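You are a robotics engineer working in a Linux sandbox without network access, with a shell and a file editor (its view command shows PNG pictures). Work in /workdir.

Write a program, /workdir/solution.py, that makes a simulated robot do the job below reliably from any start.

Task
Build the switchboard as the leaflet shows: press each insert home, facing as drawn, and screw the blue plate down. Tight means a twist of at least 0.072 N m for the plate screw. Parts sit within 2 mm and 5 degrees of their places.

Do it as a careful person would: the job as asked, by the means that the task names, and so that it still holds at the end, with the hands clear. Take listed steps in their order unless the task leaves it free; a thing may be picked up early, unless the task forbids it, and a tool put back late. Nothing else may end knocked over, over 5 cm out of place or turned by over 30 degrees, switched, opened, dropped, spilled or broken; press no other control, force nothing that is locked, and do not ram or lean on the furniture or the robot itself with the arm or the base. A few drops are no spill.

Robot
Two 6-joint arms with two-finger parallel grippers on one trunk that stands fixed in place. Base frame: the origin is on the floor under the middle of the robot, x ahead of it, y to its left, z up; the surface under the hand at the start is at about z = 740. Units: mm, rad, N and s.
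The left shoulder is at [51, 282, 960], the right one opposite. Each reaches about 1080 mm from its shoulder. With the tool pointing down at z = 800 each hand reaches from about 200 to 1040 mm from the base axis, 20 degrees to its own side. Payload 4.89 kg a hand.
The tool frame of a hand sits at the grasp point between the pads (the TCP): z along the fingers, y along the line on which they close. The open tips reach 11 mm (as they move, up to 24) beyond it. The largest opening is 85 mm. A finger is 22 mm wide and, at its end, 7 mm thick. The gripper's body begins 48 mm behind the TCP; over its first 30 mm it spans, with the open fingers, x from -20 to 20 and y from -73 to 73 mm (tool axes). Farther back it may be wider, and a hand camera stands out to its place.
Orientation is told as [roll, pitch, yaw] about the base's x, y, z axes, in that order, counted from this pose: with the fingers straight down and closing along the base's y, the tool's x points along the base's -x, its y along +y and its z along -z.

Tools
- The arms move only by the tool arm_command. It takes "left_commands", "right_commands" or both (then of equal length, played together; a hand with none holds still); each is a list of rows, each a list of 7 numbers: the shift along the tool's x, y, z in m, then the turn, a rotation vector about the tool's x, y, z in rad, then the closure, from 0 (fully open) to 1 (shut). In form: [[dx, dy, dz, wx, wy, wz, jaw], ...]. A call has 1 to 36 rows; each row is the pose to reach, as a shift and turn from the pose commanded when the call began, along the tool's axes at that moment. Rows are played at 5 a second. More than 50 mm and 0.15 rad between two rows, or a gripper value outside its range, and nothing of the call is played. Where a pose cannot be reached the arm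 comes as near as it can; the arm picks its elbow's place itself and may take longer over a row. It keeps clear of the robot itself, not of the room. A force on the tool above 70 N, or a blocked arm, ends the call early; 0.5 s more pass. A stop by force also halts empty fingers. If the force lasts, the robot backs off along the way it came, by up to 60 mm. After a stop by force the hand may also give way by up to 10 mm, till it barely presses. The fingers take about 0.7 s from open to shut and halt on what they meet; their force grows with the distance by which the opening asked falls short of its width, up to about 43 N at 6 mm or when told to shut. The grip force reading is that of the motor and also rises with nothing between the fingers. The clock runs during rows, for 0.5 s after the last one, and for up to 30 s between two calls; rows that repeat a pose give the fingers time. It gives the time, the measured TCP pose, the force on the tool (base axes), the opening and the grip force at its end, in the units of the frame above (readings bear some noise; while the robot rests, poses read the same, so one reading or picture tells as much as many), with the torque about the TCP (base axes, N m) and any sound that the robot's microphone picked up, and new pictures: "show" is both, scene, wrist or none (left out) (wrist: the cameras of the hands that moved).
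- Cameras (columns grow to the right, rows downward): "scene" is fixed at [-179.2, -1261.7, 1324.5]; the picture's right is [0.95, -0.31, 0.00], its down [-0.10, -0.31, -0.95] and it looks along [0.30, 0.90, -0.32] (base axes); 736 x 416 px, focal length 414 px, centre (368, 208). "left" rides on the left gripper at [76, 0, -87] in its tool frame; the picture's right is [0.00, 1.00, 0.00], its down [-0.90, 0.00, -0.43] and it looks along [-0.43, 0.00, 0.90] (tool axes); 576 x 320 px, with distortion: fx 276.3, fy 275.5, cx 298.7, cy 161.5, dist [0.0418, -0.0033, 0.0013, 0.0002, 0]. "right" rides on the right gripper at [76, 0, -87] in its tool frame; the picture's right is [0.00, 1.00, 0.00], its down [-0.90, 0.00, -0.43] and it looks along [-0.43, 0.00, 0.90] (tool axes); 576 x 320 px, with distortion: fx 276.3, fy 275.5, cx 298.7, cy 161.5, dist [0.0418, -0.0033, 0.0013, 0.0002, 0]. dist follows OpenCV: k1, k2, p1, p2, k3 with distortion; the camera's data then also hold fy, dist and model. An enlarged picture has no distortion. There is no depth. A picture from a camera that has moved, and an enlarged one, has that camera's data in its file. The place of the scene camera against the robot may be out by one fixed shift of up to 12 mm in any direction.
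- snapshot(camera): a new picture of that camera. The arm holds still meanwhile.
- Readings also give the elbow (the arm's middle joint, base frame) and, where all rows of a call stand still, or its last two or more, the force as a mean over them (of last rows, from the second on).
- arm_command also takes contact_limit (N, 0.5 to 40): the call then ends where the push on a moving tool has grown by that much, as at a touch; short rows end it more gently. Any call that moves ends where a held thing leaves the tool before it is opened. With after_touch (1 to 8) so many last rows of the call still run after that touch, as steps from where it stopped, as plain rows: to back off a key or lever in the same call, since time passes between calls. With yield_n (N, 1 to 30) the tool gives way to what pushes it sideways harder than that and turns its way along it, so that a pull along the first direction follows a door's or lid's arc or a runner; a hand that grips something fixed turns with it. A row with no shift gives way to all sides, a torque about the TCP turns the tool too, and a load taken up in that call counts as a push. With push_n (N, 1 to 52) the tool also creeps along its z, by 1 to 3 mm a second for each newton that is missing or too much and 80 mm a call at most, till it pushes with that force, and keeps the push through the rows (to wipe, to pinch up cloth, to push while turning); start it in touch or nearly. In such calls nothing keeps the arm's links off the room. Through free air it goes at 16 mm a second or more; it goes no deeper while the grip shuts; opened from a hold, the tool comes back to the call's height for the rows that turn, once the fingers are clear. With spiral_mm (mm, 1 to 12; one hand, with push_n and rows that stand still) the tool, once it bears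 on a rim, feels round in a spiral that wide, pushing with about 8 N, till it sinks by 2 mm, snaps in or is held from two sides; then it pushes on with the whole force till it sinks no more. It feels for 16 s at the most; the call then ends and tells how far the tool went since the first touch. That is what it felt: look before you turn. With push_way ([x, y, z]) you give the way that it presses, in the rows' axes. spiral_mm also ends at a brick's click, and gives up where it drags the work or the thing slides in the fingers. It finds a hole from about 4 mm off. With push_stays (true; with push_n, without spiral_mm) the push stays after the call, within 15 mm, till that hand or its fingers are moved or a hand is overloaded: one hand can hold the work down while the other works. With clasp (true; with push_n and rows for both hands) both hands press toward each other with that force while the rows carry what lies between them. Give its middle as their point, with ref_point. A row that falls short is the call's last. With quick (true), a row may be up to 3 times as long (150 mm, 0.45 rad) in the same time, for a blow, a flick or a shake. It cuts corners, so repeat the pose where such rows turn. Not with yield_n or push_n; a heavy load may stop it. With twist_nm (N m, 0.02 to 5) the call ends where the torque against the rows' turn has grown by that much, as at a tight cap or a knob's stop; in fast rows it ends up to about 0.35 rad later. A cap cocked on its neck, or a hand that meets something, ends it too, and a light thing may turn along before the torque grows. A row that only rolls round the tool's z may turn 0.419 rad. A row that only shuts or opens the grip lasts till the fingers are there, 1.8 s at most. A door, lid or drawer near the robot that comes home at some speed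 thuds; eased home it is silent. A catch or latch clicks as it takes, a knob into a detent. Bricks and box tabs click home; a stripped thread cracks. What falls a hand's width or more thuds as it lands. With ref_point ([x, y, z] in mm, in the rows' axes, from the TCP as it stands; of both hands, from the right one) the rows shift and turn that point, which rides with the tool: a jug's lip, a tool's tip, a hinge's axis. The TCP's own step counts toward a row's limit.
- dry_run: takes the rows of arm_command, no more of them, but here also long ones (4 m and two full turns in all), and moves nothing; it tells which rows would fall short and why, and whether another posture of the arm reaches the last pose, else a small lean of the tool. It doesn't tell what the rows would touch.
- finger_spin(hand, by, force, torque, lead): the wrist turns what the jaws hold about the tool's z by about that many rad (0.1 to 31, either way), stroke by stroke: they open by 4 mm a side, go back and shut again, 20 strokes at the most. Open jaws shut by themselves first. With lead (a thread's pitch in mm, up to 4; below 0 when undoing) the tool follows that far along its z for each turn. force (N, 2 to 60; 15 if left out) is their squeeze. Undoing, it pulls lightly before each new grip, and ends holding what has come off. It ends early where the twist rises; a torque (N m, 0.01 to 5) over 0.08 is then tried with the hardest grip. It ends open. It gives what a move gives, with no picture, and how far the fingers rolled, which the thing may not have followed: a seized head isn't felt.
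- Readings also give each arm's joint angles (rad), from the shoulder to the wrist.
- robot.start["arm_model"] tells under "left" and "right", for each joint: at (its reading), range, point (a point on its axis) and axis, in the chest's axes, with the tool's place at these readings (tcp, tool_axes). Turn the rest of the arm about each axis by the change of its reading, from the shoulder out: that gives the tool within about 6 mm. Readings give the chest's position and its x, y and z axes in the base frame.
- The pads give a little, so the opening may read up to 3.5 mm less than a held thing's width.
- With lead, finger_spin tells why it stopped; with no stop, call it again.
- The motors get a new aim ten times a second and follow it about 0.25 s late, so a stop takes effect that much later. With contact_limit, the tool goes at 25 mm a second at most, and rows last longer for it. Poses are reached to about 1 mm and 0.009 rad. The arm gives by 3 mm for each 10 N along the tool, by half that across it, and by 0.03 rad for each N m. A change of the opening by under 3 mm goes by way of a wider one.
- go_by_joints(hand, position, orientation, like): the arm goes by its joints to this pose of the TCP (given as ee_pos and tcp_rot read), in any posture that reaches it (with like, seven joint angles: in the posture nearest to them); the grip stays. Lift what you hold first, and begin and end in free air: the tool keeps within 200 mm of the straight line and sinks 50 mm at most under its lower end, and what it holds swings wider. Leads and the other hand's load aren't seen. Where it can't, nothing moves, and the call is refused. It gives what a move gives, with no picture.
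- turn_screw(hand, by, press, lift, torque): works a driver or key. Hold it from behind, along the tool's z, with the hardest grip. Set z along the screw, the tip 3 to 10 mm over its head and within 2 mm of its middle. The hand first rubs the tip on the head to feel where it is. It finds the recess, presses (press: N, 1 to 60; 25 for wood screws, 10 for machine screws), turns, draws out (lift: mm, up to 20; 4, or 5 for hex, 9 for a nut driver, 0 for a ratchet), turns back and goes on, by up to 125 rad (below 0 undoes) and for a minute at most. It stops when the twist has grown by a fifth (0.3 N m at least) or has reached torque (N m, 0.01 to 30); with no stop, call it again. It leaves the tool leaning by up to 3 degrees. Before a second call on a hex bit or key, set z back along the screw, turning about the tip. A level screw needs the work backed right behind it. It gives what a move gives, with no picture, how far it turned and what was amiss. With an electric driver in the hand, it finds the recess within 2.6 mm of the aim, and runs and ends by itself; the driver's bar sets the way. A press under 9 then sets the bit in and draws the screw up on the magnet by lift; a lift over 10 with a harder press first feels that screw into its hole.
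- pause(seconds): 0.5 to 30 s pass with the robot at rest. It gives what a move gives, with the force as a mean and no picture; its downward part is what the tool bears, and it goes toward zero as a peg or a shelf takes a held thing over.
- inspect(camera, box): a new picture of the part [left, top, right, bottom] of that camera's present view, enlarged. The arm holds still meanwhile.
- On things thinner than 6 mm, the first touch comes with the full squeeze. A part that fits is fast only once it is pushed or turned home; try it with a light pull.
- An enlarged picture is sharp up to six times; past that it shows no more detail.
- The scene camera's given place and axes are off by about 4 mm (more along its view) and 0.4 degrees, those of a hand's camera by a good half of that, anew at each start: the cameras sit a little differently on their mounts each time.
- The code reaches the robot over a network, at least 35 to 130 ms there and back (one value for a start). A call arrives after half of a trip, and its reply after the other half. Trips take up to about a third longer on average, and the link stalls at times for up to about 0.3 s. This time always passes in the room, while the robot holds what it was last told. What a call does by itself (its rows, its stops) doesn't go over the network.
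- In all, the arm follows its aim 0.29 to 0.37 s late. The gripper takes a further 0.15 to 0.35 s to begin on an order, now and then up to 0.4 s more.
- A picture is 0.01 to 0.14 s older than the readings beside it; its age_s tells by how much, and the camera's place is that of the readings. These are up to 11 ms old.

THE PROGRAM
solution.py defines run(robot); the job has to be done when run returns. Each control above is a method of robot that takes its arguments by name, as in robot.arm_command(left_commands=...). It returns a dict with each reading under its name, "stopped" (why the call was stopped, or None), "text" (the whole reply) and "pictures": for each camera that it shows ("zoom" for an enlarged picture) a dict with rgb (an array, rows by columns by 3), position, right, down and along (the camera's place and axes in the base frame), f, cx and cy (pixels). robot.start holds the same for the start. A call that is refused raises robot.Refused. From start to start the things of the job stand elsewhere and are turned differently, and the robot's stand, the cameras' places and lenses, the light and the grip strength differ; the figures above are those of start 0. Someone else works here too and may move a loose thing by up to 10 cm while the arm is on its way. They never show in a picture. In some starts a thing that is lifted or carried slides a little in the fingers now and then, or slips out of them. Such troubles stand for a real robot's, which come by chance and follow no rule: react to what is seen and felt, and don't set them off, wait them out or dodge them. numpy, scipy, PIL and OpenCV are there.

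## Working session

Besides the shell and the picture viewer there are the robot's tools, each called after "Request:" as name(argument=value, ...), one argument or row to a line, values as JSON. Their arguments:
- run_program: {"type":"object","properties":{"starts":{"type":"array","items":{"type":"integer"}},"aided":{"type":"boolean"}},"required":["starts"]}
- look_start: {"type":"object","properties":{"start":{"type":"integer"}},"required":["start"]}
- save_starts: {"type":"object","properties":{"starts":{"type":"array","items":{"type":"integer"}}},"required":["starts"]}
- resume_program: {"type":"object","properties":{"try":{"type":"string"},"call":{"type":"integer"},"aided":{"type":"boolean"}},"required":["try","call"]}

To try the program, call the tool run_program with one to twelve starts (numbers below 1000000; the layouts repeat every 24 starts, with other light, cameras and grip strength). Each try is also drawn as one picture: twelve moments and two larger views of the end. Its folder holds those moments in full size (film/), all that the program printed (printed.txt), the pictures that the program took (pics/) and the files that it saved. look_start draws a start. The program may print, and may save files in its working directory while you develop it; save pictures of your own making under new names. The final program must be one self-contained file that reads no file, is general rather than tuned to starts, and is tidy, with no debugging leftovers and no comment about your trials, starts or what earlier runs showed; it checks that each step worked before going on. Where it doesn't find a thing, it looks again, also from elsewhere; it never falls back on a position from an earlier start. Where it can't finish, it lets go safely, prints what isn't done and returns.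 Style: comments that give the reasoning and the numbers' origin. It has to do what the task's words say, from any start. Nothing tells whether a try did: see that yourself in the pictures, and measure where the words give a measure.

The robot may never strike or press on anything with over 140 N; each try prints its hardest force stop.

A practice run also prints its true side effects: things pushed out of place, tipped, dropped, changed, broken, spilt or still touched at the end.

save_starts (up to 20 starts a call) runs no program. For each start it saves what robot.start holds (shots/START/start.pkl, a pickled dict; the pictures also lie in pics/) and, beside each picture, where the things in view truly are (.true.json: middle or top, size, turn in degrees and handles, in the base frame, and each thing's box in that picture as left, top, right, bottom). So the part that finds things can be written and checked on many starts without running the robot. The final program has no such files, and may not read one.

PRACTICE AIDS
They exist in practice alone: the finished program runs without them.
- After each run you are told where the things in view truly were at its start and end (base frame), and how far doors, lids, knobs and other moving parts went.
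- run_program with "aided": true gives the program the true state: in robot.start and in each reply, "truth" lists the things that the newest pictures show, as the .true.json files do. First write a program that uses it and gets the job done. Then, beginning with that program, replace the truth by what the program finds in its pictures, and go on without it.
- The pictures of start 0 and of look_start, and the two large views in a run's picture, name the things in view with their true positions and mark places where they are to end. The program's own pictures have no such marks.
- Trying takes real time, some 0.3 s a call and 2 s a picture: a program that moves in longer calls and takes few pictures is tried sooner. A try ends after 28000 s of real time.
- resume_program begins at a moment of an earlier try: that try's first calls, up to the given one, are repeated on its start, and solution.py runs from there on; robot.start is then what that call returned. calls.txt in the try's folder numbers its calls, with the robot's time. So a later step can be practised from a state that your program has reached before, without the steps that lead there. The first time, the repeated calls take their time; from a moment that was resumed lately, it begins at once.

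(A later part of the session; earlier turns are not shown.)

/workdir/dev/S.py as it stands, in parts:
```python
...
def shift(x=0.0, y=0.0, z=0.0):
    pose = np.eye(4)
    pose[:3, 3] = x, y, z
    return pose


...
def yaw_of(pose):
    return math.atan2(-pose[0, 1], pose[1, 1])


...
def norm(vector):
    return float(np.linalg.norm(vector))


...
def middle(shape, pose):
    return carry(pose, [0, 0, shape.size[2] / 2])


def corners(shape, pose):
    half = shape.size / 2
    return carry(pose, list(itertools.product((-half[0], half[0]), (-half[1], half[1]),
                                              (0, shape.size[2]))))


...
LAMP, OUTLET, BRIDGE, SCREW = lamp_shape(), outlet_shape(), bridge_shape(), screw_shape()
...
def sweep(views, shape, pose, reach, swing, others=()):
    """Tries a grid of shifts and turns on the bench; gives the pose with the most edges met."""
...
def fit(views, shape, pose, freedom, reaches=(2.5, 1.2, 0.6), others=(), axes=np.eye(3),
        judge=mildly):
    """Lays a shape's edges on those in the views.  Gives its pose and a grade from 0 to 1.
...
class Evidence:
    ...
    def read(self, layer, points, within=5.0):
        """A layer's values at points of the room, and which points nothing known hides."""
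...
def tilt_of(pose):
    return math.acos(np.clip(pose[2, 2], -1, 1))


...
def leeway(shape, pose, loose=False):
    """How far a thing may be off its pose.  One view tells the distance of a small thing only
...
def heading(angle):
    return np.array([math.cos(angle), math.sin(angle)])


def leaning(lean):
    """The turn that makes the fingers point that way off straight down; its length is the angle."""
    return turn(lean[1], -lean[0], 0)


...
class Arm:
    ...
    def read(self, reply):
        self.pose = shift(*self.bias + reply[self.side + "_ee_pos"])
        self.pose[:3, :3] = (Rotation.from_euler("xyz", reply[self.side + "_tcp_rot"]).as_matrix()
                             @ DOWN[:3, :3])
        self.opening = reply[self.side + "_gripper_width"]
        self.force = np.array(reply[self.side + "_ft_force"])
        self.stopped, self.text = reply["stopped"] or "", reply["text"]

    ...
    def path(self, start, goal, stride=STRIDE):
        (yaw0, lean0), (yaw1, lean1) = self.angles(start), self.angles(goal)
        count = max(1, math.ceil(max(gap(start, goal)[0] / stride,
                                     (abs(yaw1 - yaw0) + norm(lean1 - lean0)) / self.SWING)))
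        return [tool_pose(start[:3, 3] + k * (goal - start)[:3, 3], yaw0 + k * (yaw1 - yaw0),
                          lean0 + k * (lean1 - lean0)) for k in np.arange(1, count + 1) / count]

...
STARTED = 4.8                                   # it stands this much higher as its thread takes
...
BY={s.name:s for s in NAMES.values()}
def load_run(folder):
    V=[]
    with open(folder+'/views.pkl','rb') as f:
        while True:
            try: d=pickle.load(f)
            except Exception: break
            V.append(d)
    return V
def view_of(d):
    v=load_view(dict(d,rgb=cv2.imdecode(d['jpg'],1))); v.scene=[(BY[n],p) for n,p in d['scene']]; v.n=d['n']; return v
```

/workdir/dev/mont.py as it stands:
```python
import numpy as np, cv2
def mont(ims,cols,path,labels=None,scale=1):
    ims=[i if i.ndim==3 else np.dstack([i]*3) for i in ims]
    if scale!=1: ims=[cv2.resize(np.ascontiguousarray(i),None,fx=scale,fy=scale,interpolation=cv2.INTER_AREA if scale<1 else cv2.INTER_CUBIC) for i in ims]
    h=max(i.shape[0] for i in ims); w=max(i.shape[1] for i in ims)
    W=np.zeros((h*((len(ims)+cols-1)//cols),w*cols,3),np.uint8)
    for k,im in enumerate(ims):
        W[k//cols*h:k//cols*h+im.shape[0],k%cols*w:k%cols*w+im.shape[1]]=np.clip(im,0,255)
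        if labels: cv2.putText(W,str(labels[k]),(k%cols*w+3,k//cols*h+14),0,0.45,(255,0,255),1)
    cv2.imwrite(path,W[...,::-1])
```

```bash
cd /workdir; for d in runs/045_*; do echo "== $d"; grep -E -B1 "< lies_in" $d/out.txt | grep -v "^--" | awk '/ fit /{f=$0} /lies_in/{print f, $NF; f="(far)"}' | sed 's/  */ /g' | cut -c1-130; grep -E "^(DROP|The |Stopped|FAULTS|EMPTY|While)" $d/out.txt | grep -v "let go" | cut -c1-70 | tr '\n' '|'; echo; done
```

```text
== runs/045_start207502
 False
 746 fit [v106 v107 v108] socket (877.4 -127.8 756.1 y-85.2 t0.7) d [ 0.3 -0.1 2.1] 0.7 g0.96 True
 886 fit [v124 v125 v126] regulator (881.4 -179.7 755.7 y-85.0 t0.6) d [ 0.2 -0.6 1.8] 0.6 g0.94 True
 1126 fit [v160 v161 v162] cream switch (806.4 -106.8 755.5 y-85.0 t0.6) d [0.5 0.1 1.7] 0.7 g0.85 True
(far) False
 1440 fit [v209 v210 v211] plate (840.0 -102.2 784.1 y-85.0 t0.1) d [ 0.3 2.3 10.5] 0.1 g0.66 False
 1526 fit [v224 v225 v226] plate (839.3 -104.2 773.7 y-85.0 t0.1) d [-0.2 -0.3 0. ] 0.1 g0.67 True
(far) False
(far) False
 1571 fit [v232 v233 v234] screw (784.3 -223.5 766.8 y-85.0 t0.6) d [ 0.7 -0.8 1.6] 0.6 g0.24 False
(far) False
The socket: it slipped out of the fingers; trying again.|DROP socket 14 0 0 0|DROP regulator 18 0 0 0|DROP cream switch 18 0 0 0|FAULTS []|The plate: it slipped out of the fingers; trying again.|DROP plate 26 -1.056 0.844 0.006|DROP plate 14 0 0 0|DROP screw 15.0 0 0 0|While looking round: the left arm stopped short (stopped in row 11 (le|Stopped: it was not found on the bench.  Not put in: screw, screw, scr|
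== runs/045_start301852
 False
 546 fit [v93 v94 v95] cream switch (545.8 -92.7 748.5 y-92.7 t0.8) d [ 0.3 -0.2 -5.3] 0.8 g0.17 False
 736 fit [v122 v123 v124] cream switch (544.8 -121.3 755.6 y-92.7 t0.5) d [0.1 0.4 1.9] 0.5 g0.86 True
 806 fit [v136 v137 v138] pilot lamp (542.9 -150.1 755.1 y-92.5 t1.2) d [-0. 0.3 1.8] 1.2 g0.72 True
 958 fit [v165 v166 v167] plate (577.5 -92.5 772.4 y-92.5 t1.4) d [-0.7 1.8 -1.1] 1.4 g0.38 False
 1039 fit [v180 v181 v182] plate (577.2 -93.2 783.9 y-93.4 t0.2) d [-0.6 0.8 10.6] 0.6 g0.68 False
 1129 fit [v195 v196 v197] plate (578.5 -94.2 773.5 y-92.8 t0.1) d [0.3 0.1 0. ] 0.1 g0.68 True
(far) False
 1171 fit [v203 v204 v205] screw (639.1 -210.9 765.0 y-92.7 t0.6) d [ 0.2 -0.1 -0.3] 0.6 g0.58 True
 1212 fit [v211 v212 v213] screw (518.7 23.5 768.2 y-92.8 t0.1) d [0.2 0.6 3.1] 0.1 g0.00 False
(far) False
(far) False
 1348 fit [v232 v233 v234] screw (507.0 -205.7 768.9 y-92.7 t0.3) d [-0.4 -0.4 3.7] 0.3 g0.14 False
The socket: it is not between the fingers; trying again.|DROP cream switch 30 0 0 0|DROP cream switch 18 0 0 0|DROP pilot lamp 30 0 0 0|FAULTS []|DROP plate 40 0.882 -2.974 0.018|DROP plate 26 -0.415 -1.087 -0.01|DROP plate 14 0 0 0|DROP screw 15.0 0 0 0|DROP screw 18.0 0 0 0|EMPTY False|FAULTS []|
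== runs/045_start378158
 441 fit [v64 v65 v66] regulator (941.7 -250.5 754.7 y-60.2 t0.6) d [-0.3 -0.3 0.5] 0.6 g0.91 True
 517 fit [v78 v79 v80] fuse base (800.0 -140.2 760.8 y-61.7 t12.4) d [-0.5 3.7 6.9] 12.4 g0.94 False
(far) False
(far) False
 991 fit [v155 v156 v157] fuse bridge (797.2 -142.4 778.3 y-60.0 t6.3) d [-2.3 -1.2 6.3] 6.3 g0.48 False
(far) False
 1174 fit [v187 v188 v189] plate (872.9 -198.4 783.6 y-59.3 t0.1) d [-0.4 1.2 10. ] 0.8 g0.68 False
 1265 fit [v202 v203 v204] plate (872.1 -199.7 773.5 y-60.2 t0.1) d [-1. 0.3 -0.3] 0.1 g0.70 True
 1309 fit [v210 v211 v212] screw (759.6 -133.4 769.5 y-60.2 t0.7) d [-0.5 -0.5 4.5] 0.7 g0.11 False
(far) False
(far) False
(far) False
(far) False
(far) False
 1898 fit [v311 v312 v313] screw (873.1 -68.3 765.1 y-59.9 t0.4) d [ 0.1 0.3 -0.6] 0.4 g0.77 True
 1914 fit [v314 v315 v316] screw (988.1 -266.4 765.1 y-59.9 t0.3) d [ 0.6 -0.6 -0.6] 0.3 g0.10 False
DROP regulator 30 0 0 0|DROP fuse base 14 0 0 0|The cream switch: it slipped out of the fingers; trying again.|The fuse bridge: it is not where it was seen; trying again.|DROP fuse bridge 30 0 0 0|FAULTS []|The plate: it slipped out of the fingers; trying again.|DROP plate 26 -1.37 0.147 0.01|DROP plate 14 0 0 0|DROP screw 15.0 0 0 0|DROP screw 18.0 0 0 0|EMPTY False|FAULTS []|
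== runs/045_start479449
 365 fit [v58 v59 v60] regulator (627.3 -210.2 755.6 y-90.4 t0.8) d [0.3 0.2 1.8] 0.8 g0.92 True
 463 fit [v78 v79 v80] main switch (560.7 -73.9 756.0 y-90.4 t0.4) d [ 0.2 -0.1 2.1] 0.4 g0.96 True
(far) False
 716 fit [v124 v125 v126] charging outlet (558.6 -218.3 756.1 y-91.0 t0.4) d [-0.1 -0.6 2.5] 0.4 g0.08 False
DROP regulator 18 0 0 0|DROP main switch 18 0 0 0|The charging outlet: it slipped out of the fingers; trying again.|While looking round: the right arm stopped short ().|While looking round: the right arm stopped short ().|Stopped: it was not found on the bench.  Not put in: charging outlet, |
== runs/045_start69755
 477 fit [v70 v71 v72] fuse base (790.7 56.6 755.2 y-91.6 t1.1) d [0. 0.2 1.6] 1.1 g0.93 True
 577 fit [v88 v89 v90] cream switch (791.1 -1.4 747.4 y-91.6 t0.6) d [ 1.7 -0.4 -6.2] 0.6 g0.25 False
 720 fit [v113 v114 v115] cream switch (789.2 -58.4 746.6 y-91.4 t0.8) d [ 1.6 -0. -6.9] 0.8 g0.18 False
 918 fit [v142 v143 v144] pilot lamp (785.5 -87.7 757.2 y-93.3 t1.1) d [-0.7 -0.2 3.6] 2.0 g0.15 False
 1145 fit [v182 v183 v184] plate (819.1 -29.6 783.9 y-91.1 t0.2) d [-1.7 -0.4 10.6] 0.6 g0.69 False
 1223 fit [v197 v198 v199] plate (817.3 -29.4 778.9 y-91.5 t2.1) d [-3.5 0.1 5.4] 2.1 g0.44 False
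 1304 fit [v212 v213 v214] plate (820.8 -29.3 773.5 y-92.2 t0.1) d [ 0.1 0.1 -0.1] 0.4 g0.68 True
(far) False
(far) False
 1351 fit [v220 v221 v222] screw (751.1 -141.1 765.1 y-91.8 t0.2) d [-0.5 -0.3 -0.3] 0.2 g0.67 True
(far) False
 1390 fit [v228 v229 v230] screw (882.5 -145.9 766.7 y-91.8 t0.6) d [-0.3 -0.5 1.1] 0.6 g0.28 False
(far) False
DROP fuse base 14 0 0 0|The cream switch: it slipped out of the fingers; trying again.|DROP cream switch 18 0 0 0|DROP pilot lamp 14 0 0 0|FAULTS []|DROP plate 40 0.057 -2.154 0.005|The plate: it slipped out of the fingers; trying again.|DROP plate 14 0 0 0|DROP screw 15.0 0 0 0|DROP screw 18.0 0 0 0|Stopped: it was not found on the bench.  Not put in: screw, screw, scr|
== runs/045_start841940
 560 fit [v78 v79 v80] fuse base (977.0 -143.2 754.3 y-162.2 t1.8) d [0.1 0.3 1.1] 1.8 g0.80 True
 640 fit [v92 v93 v94] main switch (948.2 -153.9 752.5 y-162.3 t0.7) d [-0.7 -0.7 -1. ] 0.7 g0.18 False
 984 fit [v145 v146 v147] charging outlet (810.4 -197.5 754.4 y-162.4 t3.7) d [ 0. -0.6 1. ] 3.7 g0.26 False
DROP fuse base 30 0 0 0|DROP main switch 30 0 0 0|DROP charging outlet 30 0 0 0|Stopped: it was not found on the bench.  Not put in: charging outlet, |
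```

```bash
cd /workdir; python3 - <<'E'
import sys; sys.path.insert(0,'dev')
from S import *
from mont import mont
ims=[];lab=[];K={}
for d,ns in (('479449',(124,125,126,128)),('841940',(145,146,147,149)),('207502',(232,233,234,236)),('69755',(228,229,230,232))):
    V=load_run('runs/045_start'+d); K[d]={n:V[n] for n in range(ns[0]-2,ns[0]+16)}
    for n in ns: ims.append(cv2.imdecode(V[n]['jpg'],1)); lab.append('%s v%d'%(d,n))
pickle.dump(K,open('dev/k45.pkl','wb'))
mont(ims,4,'v/p1.png',lab,0.8)
E
grep -A28 "fit \[v124 v125 v126\] charging" runs/045_start479449/out.txt | cut -c1-150; grep -A26 "fit \[v145 v146 v147\] charging" runs/045_start841940/out.txt | cut -c1-150
```

```text
  716      fit [v124 v125 v126] charging outlet (558.6 -218.3 756.1 y-91.0 t0.4) d [-0.1 -0.6  2.5] 0.4 g0.08
  716   < lies_in charging outlet(558.2 -217.8 789.8 y88.6 t0.3) (87.0 -34.0 14.0 y-0.0 t0.0) -> False 
  716   > seek charging outlet(558.2 -217.8 789.8 y88.6 t0.3)
  731       fit [v127 v128 v129] board (594.1 -131.3 739.8 y-91.0 t0.0) d [-0.1  0.   0.2] 0.0 g0.90
  731    < track_board [v127 v128 v129] -> True (594.1 -131.3 739.8 y-91.0 t0.0)
  731       rec [v127 v128 v129] charging outlet (404.7 -78.6 740.0 y162.5 t0.0) d [-3.6 -4.3 -0. ] 7.5 g0.01
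  731       rec [v127 v128 v129] charging outlet (491.0 -158.3 740.0 y91.3 t0.0) d [-2.8 -2.3 -0. ] 8.7 g0.06
  731       rec [v127 v128 v129] charging outlet (489.1 -170.8 750.8 y-81.8 t90.0) d [-3.1  5.6  0. ] 180.0 g0.19
  731       rec [v127 v128 v129] charging outlet (592.5 -281.5 750.8 y76.7 t90.0) d [-1.9  4.3 -0. ] 13.3 g0.06
  731       rec [v127 v128 v129] charging outlet (416.6 -66.0 762.3 y158.7 t90.0) d [-2.7  1.7  0. ] 171.3 g0.06
  731       rec [v127 v128 v129] charging outlet (406.6 -166.2 762.3 y0.9 t90.0) d [-2.  3. -0.] 179.1 g0.11
  731       rec [v127 v128 v129] charging outlet (404.0 -79.1 770.0 y164.9 t180.0) d [-4.4 -3.  -0. ] 5.1 g0.09
  731       rec [v127 v128 v129] charging outlet (491.0 -158.3 770.0 y91.2 t180.0) d [-2.8 -0.4 -0. ] 1.2 g0.25
  731       rec [v127 v128 v129] charging outlet (471.8 -147.1 759.8 y-0.4 t141.0) d [ 0.3 -5.8  7.4] 6.6 g0.49
  731       rec [v127 v128 v129] charging outlet (497.2 -147.4 751.1 y-1.3 t94.1) d [-0.4 -1.1  4. ] 173.0 g0.44
  731       rec [v127 v128 v129] charging outlet (495.3 -140.7 753.6 y179.9 t111.3) d [0.  0.4 8.7] 6.9 g0.46
  731       rec [v127 v128 v129] charging outlet (490.7 -147.5 736.5 y179.6 t39.1) d [-1.4 -4.7  5.1] 4.4 g0.09
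  731       rec [v127 v128 v129] charging outlet (495.3 -147.5 753.5 y-0.6 t110.7) d [-0.3 -3.9  5.8] 3.2 g0.51
  731    < guesses [v127 v128 v129] charging outlet [ 558.3 -217.9  740. ] -> [(497.2 -147.4 751.1 y-1.3 t94.1)] 
  758       rec [v130 v131 v132 v133] charging outlet (495.4 -147.7 748.2 y1.0 t97.9) d [-1.7 -0.9 -3.9] 4.6 g0.02
  758    < measure charging outlet(495.4 -147.7 748.2 y1.0 t97.9) -> 0.00 
  778       fit [v134 v135 v136] board (592.4 -130.6 739.6 y-90.4 t0.0) d [ 0.6 -0.1 -0.2] 0.8 g0.86
  778    < track_board [v134 v135 v136] -> True (592.4 -130.6 739.6 y-90.4 t0.0)
  778       rec [v134 v135 v136] charging outlet (620.4 -570.9 740.0 y155.1 t0.0) d [ 3.9  0.3 -0. ] 4.9 g0.02
  778       rec [v134 v135 v136] charging outlet (595.5 -573.9 740.0 y-6.3 t0.0) d [-0.5 -0.9 -0. ] 16.3 g0.04
  778       rec [v134 v135 v136] charging outlet (641.1 -579.5 750.8 y-0.1 t90.0) d [ 0.4 -0.9  0. ] 180.0 g0.24
  778       rec [v134 v135 v136] charging outlet (573.8 -579.5 750.8 y0.4 t90.0) d [-3.4 -0.8  0. ] 0.4 g0.14
  778       rec [v134 v135 v136] charging outlet (415.3 -308.9 762.3 y63.8 t90.0) d [-6.4  1.3 -0. ] 173.8 g0.10
  778       rec [v134 v135 v136] charging outlet (415.4 -329.2 762.3 y143.5 t90.0) d [-1.9  1.3  0. ] 176.5 g0.11
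  984      fit [v145 v146 v147] charging outlet (810.4 -197.5 754.4 y-162.4 t3.7) d [ 0.  -0.6  1. ] 3.7 g0.26
  984   < lies_in charging outlet(810.5 -198.2 783.3 y17.8 t0.6) (87.0 -34.0 14.0 y-0.0 t0.0) -> False 
  984   > seek charging outlet(810.5 -198.2 783.3 y17.8 t0.6)
 1000       fit [v148 v149 v150] board (903.8 -203.5 739.4 y-162.0 t0.0) d [ 0.1 -0.1  0. ] 0.0 g0.87
 1000    < track_board [v148 v149 v150] -> True (903.8 -203.5 739.4 y-162.0 t0.0)
 1000       rec [v148 v149 v150] charging outlet (905.4 -279.3 740.0 y9.7 t0.0) d [-4.  4.  0.] 10.3 g0.00
 1000       rec [v148 v149 v150] charging outlet (952.4 -269.4 740.0 y23.4 t0.0) d [-3.5 -1.   0. ] 3.4 g0.00
 1000       rec [v148 v149 v150] charging outlet (740.6 -120.6 750.8 y89.0 t90.0) d [ 4.2  1.1 -0. ] 1.0 g0.18
 1000       rec [v148 v149 v150] charging outlet (730.0 -188.7 750.8 y-92.2 t90.0) d [-5.2 -2.2 -0. ] 2.2 g0.18
 1000       rec [v148 v149 v150] charging outlet (672.6 -99.2 762.3 y101.5 t90.0) d [-4.4  2.7 -0. ] 168.5 g0.12
 1000       rec [v148 v149 v150] charging outlet (670.8 -68.5 762.3 y-155.6 t90.0) d [2.3 3.6 0. ] 5.6 g0.12
 1000       rec [v148 v149 v150] charging outlet (735.0 -101.6 770.0 y88.9 t180.0) d [-3.4  5.1 -0. ] 1.1 g0.13
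 1000       rec [v148 v149 v150] charging outlet (870.3 -295.0 770.0 y108.9 t180.0) d [-3.8  5.   0. ] 1.1 g0.12
 1000       rec [v148 v149 v150] charging outlet (811.0 -197.8 756.9 y18.4 t5.2) d [ 2.1 -0.6  2.2] 178.4 g0.20
 1000       rec [v148 v149 v150] charging outlet (810.3 -199.0 758.4 y-162.0 t4.8) d [ 2.1 -2.5  3.8] 177.5 g0.12
 1000       rec [v148 v149 v150] charging outlet (810.7 -198.4 757.0 y-162.0 t6.6) d [ 2.3 -1.   1.6] 2.6 g0.21
 1000       rec [v148 v149 v150] charging outlet (811.3 -198.2 756.5 y17.7 t7.8) d [ 2.  -1.3  1.9] 2.1 g0.21
 1000       rec [v148 v149 v150] charging outlet (815.7 -207.8 772.5 y-20.8 t92.6) d [ 0.2  1.8 -0.7] 177.3 g0.31
 1000    < guesses [v148 v149 v150] charging outlet [ 810.4 -198.3  740. ] -> [] 
 1020       fit [v151 v152 v153] board (903.1 -203.8 739.6 y-162.0 t0.0) d [-0.7 -0.4  0.2] 0.0 g0.85
 1020    < track_board [v151 v152 v153] -> True (903.1 -203.8 739.6 y-162.0 t0.0)
 1020       rec [v151 v152 v153] charging outlet (877.2 -109.2 740.0 y32.0 t0.0) d [ 5.  -5.1  0. ] 12.0 g0.00
 1020       rec [v151 v152 v153] charging outlet (737.0 -100.6 740.0 y89.5 t0.0) d [-5.2  3.6  0. ] 10.5 g0.06
 1020       rec [v151 v152 v153] charging outlet (736.5 -85.9 750.8 y89.2 t90.0) d [-2.2 -6.   0. ] 180.0 g0.25
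 1020       rec [v151 v152 v153] charging outlet (873.2 -103.6 750.8 y-63.1 t90.0) d [ 4.  -3.5  0. ] 6.9 g0.00
 1020       rec [v151 v152 v153] charging outlet (657.9 -113.9 762.3 y-177.3 t90.0) d [-1.8 -0.5  0. ] 177.3 g0.09
 1020       rec [v151 v152 v153] charging outlet (740.6 -64.3 762.3 y-53.4 t90.0) d [ 5.  -4.4  0. ] 6.6 g0.09
```

View /workdir/v/p1.png

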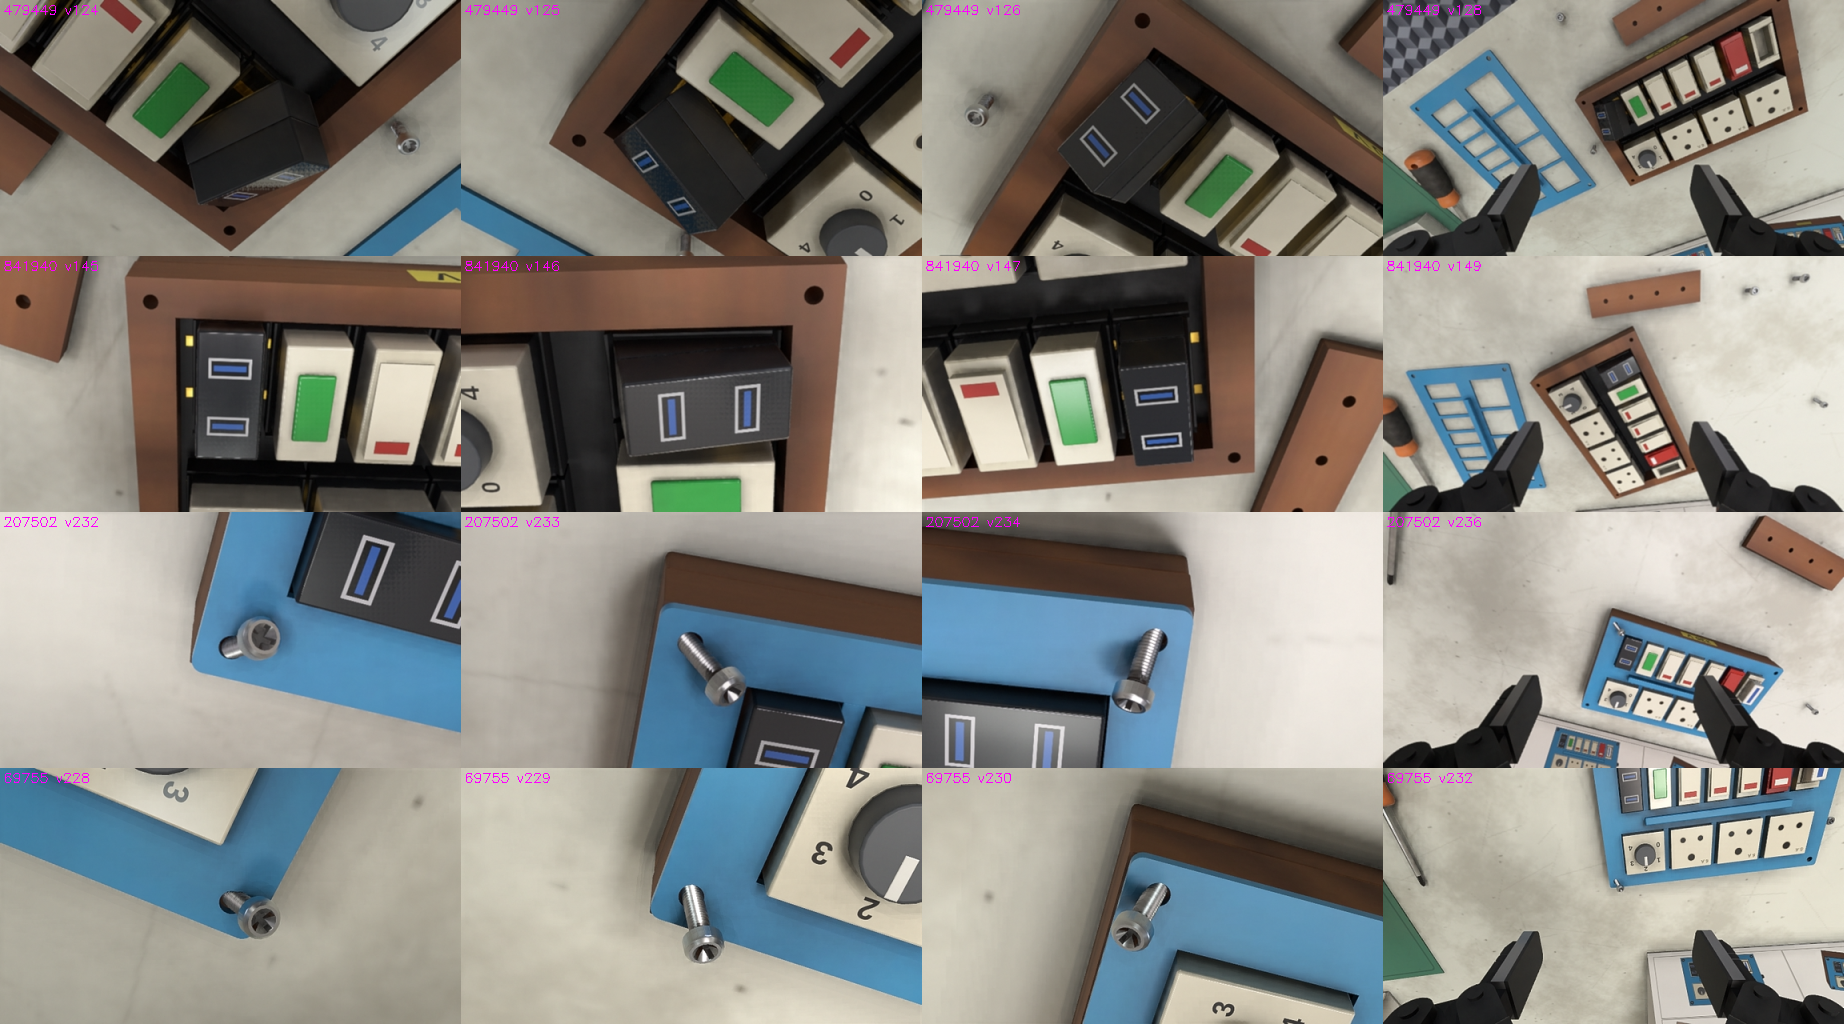

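```bash
cd /workdir; cat > dev/g1.py <<'E'
import sys,re,glob; sys.path.insert(0,'dev')
from S import *
cases=[]
for d in sorted(glob.glob('runs/045_*')):
    V=load_run(d); L=open(d+'/out.txt').read().split('\n')
    for i,l in enumerate(L):
        m=re.search(r'< lies_in ([a-z ]+)\(.*\) \((\S+) (\S+) (\S+) y.*-> (\w+)',l); f=re.search(r' fit \[((?:v\d+ ?){3})\]',L[i-1])
        if m and f:
            later=''
            for k in L[i+1:i+60]:
                if '> pick' in k: later=re.search(r'\(([^()]*)\) w',k)[1]; break
            cases.append((d[14:],m[1],[V[int(n[1:])] for n in f[1].split()],shift(*map(float,m.group(2,3,4))),m[5],later))
pickle.dump(cases,open('dev/k45.pkl','wb')); print(len(cases))
E
python3 dev/g1.py; cat > dev/g2.py <<'E'
import sys,re,glob; sys.path.insert(0,'dev')
from S import *
from mont import mont
def PY(T): return '(%.1f %.1f %.1f y%.1f t%.1f)'%(*T[:3,3],math.degrees(yaw_of(T)),math.degrees(tilt_of(T)))
def find(views,shape,pose,others):
    fits=[]
    for lean in np.zeros(2), *(tilt*heading(k*math.pi/4) for tilt in (0.25,0.55) for k in range(8)):
        start=pose@leaning(lean)
        start=shift(z=(7*lean.any() if shape is SCREW else 2+pose[2,3]-corners(shape,start)[:,2].min()))@start
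        fits.append(fit(views,shape,sweep(views,shape,start,6,0,others),leeway(shape,start,True),(4,2.5,1.2,0.6),others,judge=mildly if shape in (SCREW,BRIDGE) else strictly))
    return sorted(fits,key=lambda r:-r[1])
ims=[];lab=[]
for d,name,vs,seat,was,later in pickle.load(open('dev/k45.pkl','rb'))[int(sys.argv[1])::2]:
    vs=[view_of(v) for v in vs]; shape=BY[name]; sc=vs[0].scene; t=time.time()
    pose=sc[0][1]@shift(z=STARTED*(shape is SCREW))@seat
    R=find(vs,shape,pose,sc); p,g=R[0]
    print(d,vs[0].n,name,was,PY(p),'off %.1f'%norm(middle(shape,p)-middle(shape,pose)),np.round([r[1] for r in R[:5]],2),'|',later,'%.1fs'%(time.time()-t))
E
(python3 dev/g2.py 0 > /tmp/a0 & python3 dev/g2.py 1 > /tmp/a1; wait); cat /tmp/a0 /tmp/a1 | sort -k3,3 -s
```

```text
38
479449 124 charging outlet False (566.1 -214.0 767.3 y-103.1 t46.1) off 11.0 [0.5  0.48 0.2  0.18 0.14] |  1.4s
841940 145 charging outlet False (810.2 -198.7 757.0 y-161.8 t9.4) off 3.8 [0.81 0.8  0.8  0.8  0.34] |  1.8s
207502 160 cream switch True (806.4 -106.8 755.5 y-85.1 t0.6) off 1.8 [0.84 0.84 0.84 0.84 0.82] | 806.4 -106.8 755.5 y-85.0 t0.6 1.7s
301852 93 cream switch False (545.8 -88.5 762.6 y-92.6 t41.2) off 15.8 [0.17 0.13 0.13 0.11 0.1 ] | 540.7 -102.1 781.4 y-78.5 t111.8 2.0s
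69755 113 cream switch False (786.8 -54.5 762.0 y-90.3 t38.0) off 15.5 [0.13 0.08 0.08 0.06 0.06] | 792.1 -66.0 781.0 y-105.2 t110.9 1.9s
301852 122 cream switch True (544.8 -121.3 755.6 y-92.7 t0.5) off 2.0 [0.88 0.88 0.88 0.88 0.23] | 544.8 -121.3 755.6 y-92.7 t0.5 2.0s
69755 88 cream switch False (785.5 -2.0 760.9 y-95.0 t19.8) off 11.0 [0.13 0.13 0.12 0.11 0.09] | 919.5 298.4 740.0 y147.6 t0.0 2.0s
378158 78 fuse base False (800.0 -140.3 760.8 y-61.7 t12.6) off 7.9 [0.98 0.98 0.98 0.98 0.98] | 800.1 -140.4 760.8 y118.3 t12.7 2.3s
69755 70 fuse base True (790.7 56.6 755.3 y-91.6 t1.2) off 1.7 [0.97 0.97 0.97 0.97 0.97] | 790.7 56.6 755.2 y-91.6 t1.1 1.8s
378158 155 fuse bridge False (799.1 -141.6 777.6 y-61.0 t17.2) off 5.4 [0.9  0.89 0.89 0.89 0.88] | 798.8 -140.8 777.8 y119.5 t16.7 1.3s
841940 78 fuse base True (976.2 -143.5 754.6 y-162.2 t0.3) off 1.4 [0.92 0.92 0.76 0.74 0.74] | 977.0 -143.2 754.3 y-162.2 t1.8 2.7s
479449 78 main switch True (560.6 -73.9 756.0 y-90.4 t0.3) off 2.2 [0.95 0.95 0.95 0.95 0.95] | 560.7 -73.9 756.0 y-90.4 t0.4 1.7s
841940 92 main switch False (952.4 -151.5 759.2 y-162.4 t30.5) off 5.7 [0.96 0.96 0.95 0.34 0.23] | 952.5 -151.8 758.8 y-162.6 t30.1 2.1s
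301852 136 pilot lamp True (542.9 -150.1 755.1 y-92.5 t1.3) off 1.8 [0.7  0.69 0.68 0.27 0.26] | 542.9 -150.1 755.1 y-92.5 t1.2 2.2s
69755 142 pilot lamp False (786.9 -83.7 765.5 y-97.6 t46.2) off 10.6 [0.78 0.63 0.22 0.22 0.22] | 786.5 -84.0 765.5 y-97.6 t45.6 1.8s
207502 224 plate True (839.3 -104.2 773.7 y-85.0 t0.1) off 0.3 [0.69 0.27 0.27 0.16 0.13] | 613.9 38.3 740.0 y-0.0 t0.0 8.5s
301852 180 plate False (577.2 -93.2 785.9 y-93.4 t3.2) off 12.7 [0.38 0.35 0.25 0.18 0.16] | 577.2 -93.1 783.7 y-93.4 t0.1 8.9s
378158 187 plate False (872.9 -198.4 784.2 y-59.4 t0.8) off 10.6 [0.57 0.25 0.21 0.18 0.17] | 872.9 -198.0 783.6 y-59.3 t0.1 8.4s
69755 182 plate False (819.1 -29.5 784.0 y-91.1 t0.1) off 10.7 [0.72 0.62 0.23 0.19 0.18] | 819.0 -29.8 783.5 y-91.2 t0.2 8.0s
69755 212 plate True (820.8 -29.3 773.5 y-92.2 t0.1) off 0.2 [0.71 0.36 0.21 0.19 0.16] | 711.7 -142.7 740.0 y-0.0 t0.0 8.8s
207502 209 plate False (839.8 -102.3 787.8 y-85.2 t4.1) off 14.4 [0.39 0.27 0.2  0.18 0.16] | 840.3 -102.0 783.8 y-85.0 t0.1 9.3s
301852 165 plate False (583.3 -94.5 782.5 y-91.9 t1.1) off 10.3 [0.46 0.29 0.24 0.2  0.17] | 583.3 -91.4 783.9 y-92.0 t0.1 8.5s
301852 195 plate True (578.5 -94.2 773.5 y-92.8 t0.1) off 0.3 [0.71 0.19 0.17 0.15 0.15] | 577.3 136.5 740.0 y-0.0 t0.0 7.9s
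378158 202 plate True (872.1 -199.7 773.5 y-60.2 t0.1) off 1.1 [0.75 0.33 0.27 0.15 0.14] | 620.3 -282.8 740.0 y-0.0 t0.0 7.6s
69755 197 plate False (816.1 -28.2 782.3 y-91.9 t0.5) off 10.1 [0.5  0.4  0.36 0.17 0.17] | 816.1 -29.0 783.8 y-91.9 t0.1 9.2s
207502 124 regulator True (881.4 -179.8 755.7 y-85.1 t0.6) off 1.9 [0.99 0.99 0.99 0.99 0.99] | 881.4 -179.7 755.7 y-85.0 t0.6 2.0s
378158 64 regulator True (941.7 -250.6 754.7 y-60.2 t0.6) off 0.6 [0.95 0.95 0.37 0.16 0.14] | 941.7 -250.5 754.7 y-60.2 t0.6 2.2s
479449 58 regulator True (627.3 -210.2 755.6 y-90.4 t0.7) off 1.9 [0.97 0.96 0.96 0.96 0.96] | 627.3 -210.2 755.6 y-90.4 t0.8 2.0s
301852 203 screw True (638.2 -210.7 765.0 y-92.7 t3.3) off 0.4 [0.55 0.51 0.43 0.41 0.41] | 455.8 -176.2 740.0 y-0.0 t0.0 1.4s
301852 232 screw False (511.9 -203.0 770.3 y-112.3 t31.5) off 3.6 [0.28 0.27 0.24 0.22 0.22] |  1.5s
378158 210 screw False (753.8 -128.5 769.3 y-92.5 t8.3) off 8.4 [0.35 0.3  0.29 0.25 0.25] |  1.4s
378158 314 screw False (990.1 -258.6 771.2 y-46.8 t21.2) off 8.1 [0.22 0.21 0.2  0.19 0.19] |  1.2s
69755 228 screw False (881.2 -146.6 772.7 y-102.2 t25.3) off 6.7 [0.76 0.73 0.63 0.63 0.59] |  1.5s
207502 232 screw False (783.3 -222.3 772.9 y-73.8 t28.8) off 8.3 [0.54 0.52 0.52 0.48 0.31] |  1.5s
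301852 211 screw False (519.0 19.9 772.1 y-94.7 t27.4) off 6.4 [0.35 0.3  0.29 0.28 0.25] | 466.3 -145.0 740.0 y-0.0 t0.0 1.4s
378158 311 screw True (872.7 -67.4 765.1 y-59.9 t3.2) off 1.0 [0.78 0.38 0.35 0.33 0.33] |  1.3s
69755 220 screw True (749.7 -141.7 765.0 y-91.8 t4.3) off 1.4 [0.74 0.54 0.39 0.37 0.36] | 667.8 230.9 740.0 y-0.0 t0.0 1.4s
207502 106 socket True (877.4 -127.8 756.1 y-85.2 t0.7) off 2.1 [1.   1.   0.99 0.97 0.93] | 877.4 -127.8 756.1 y-85.2 t0.7 1.7s
```

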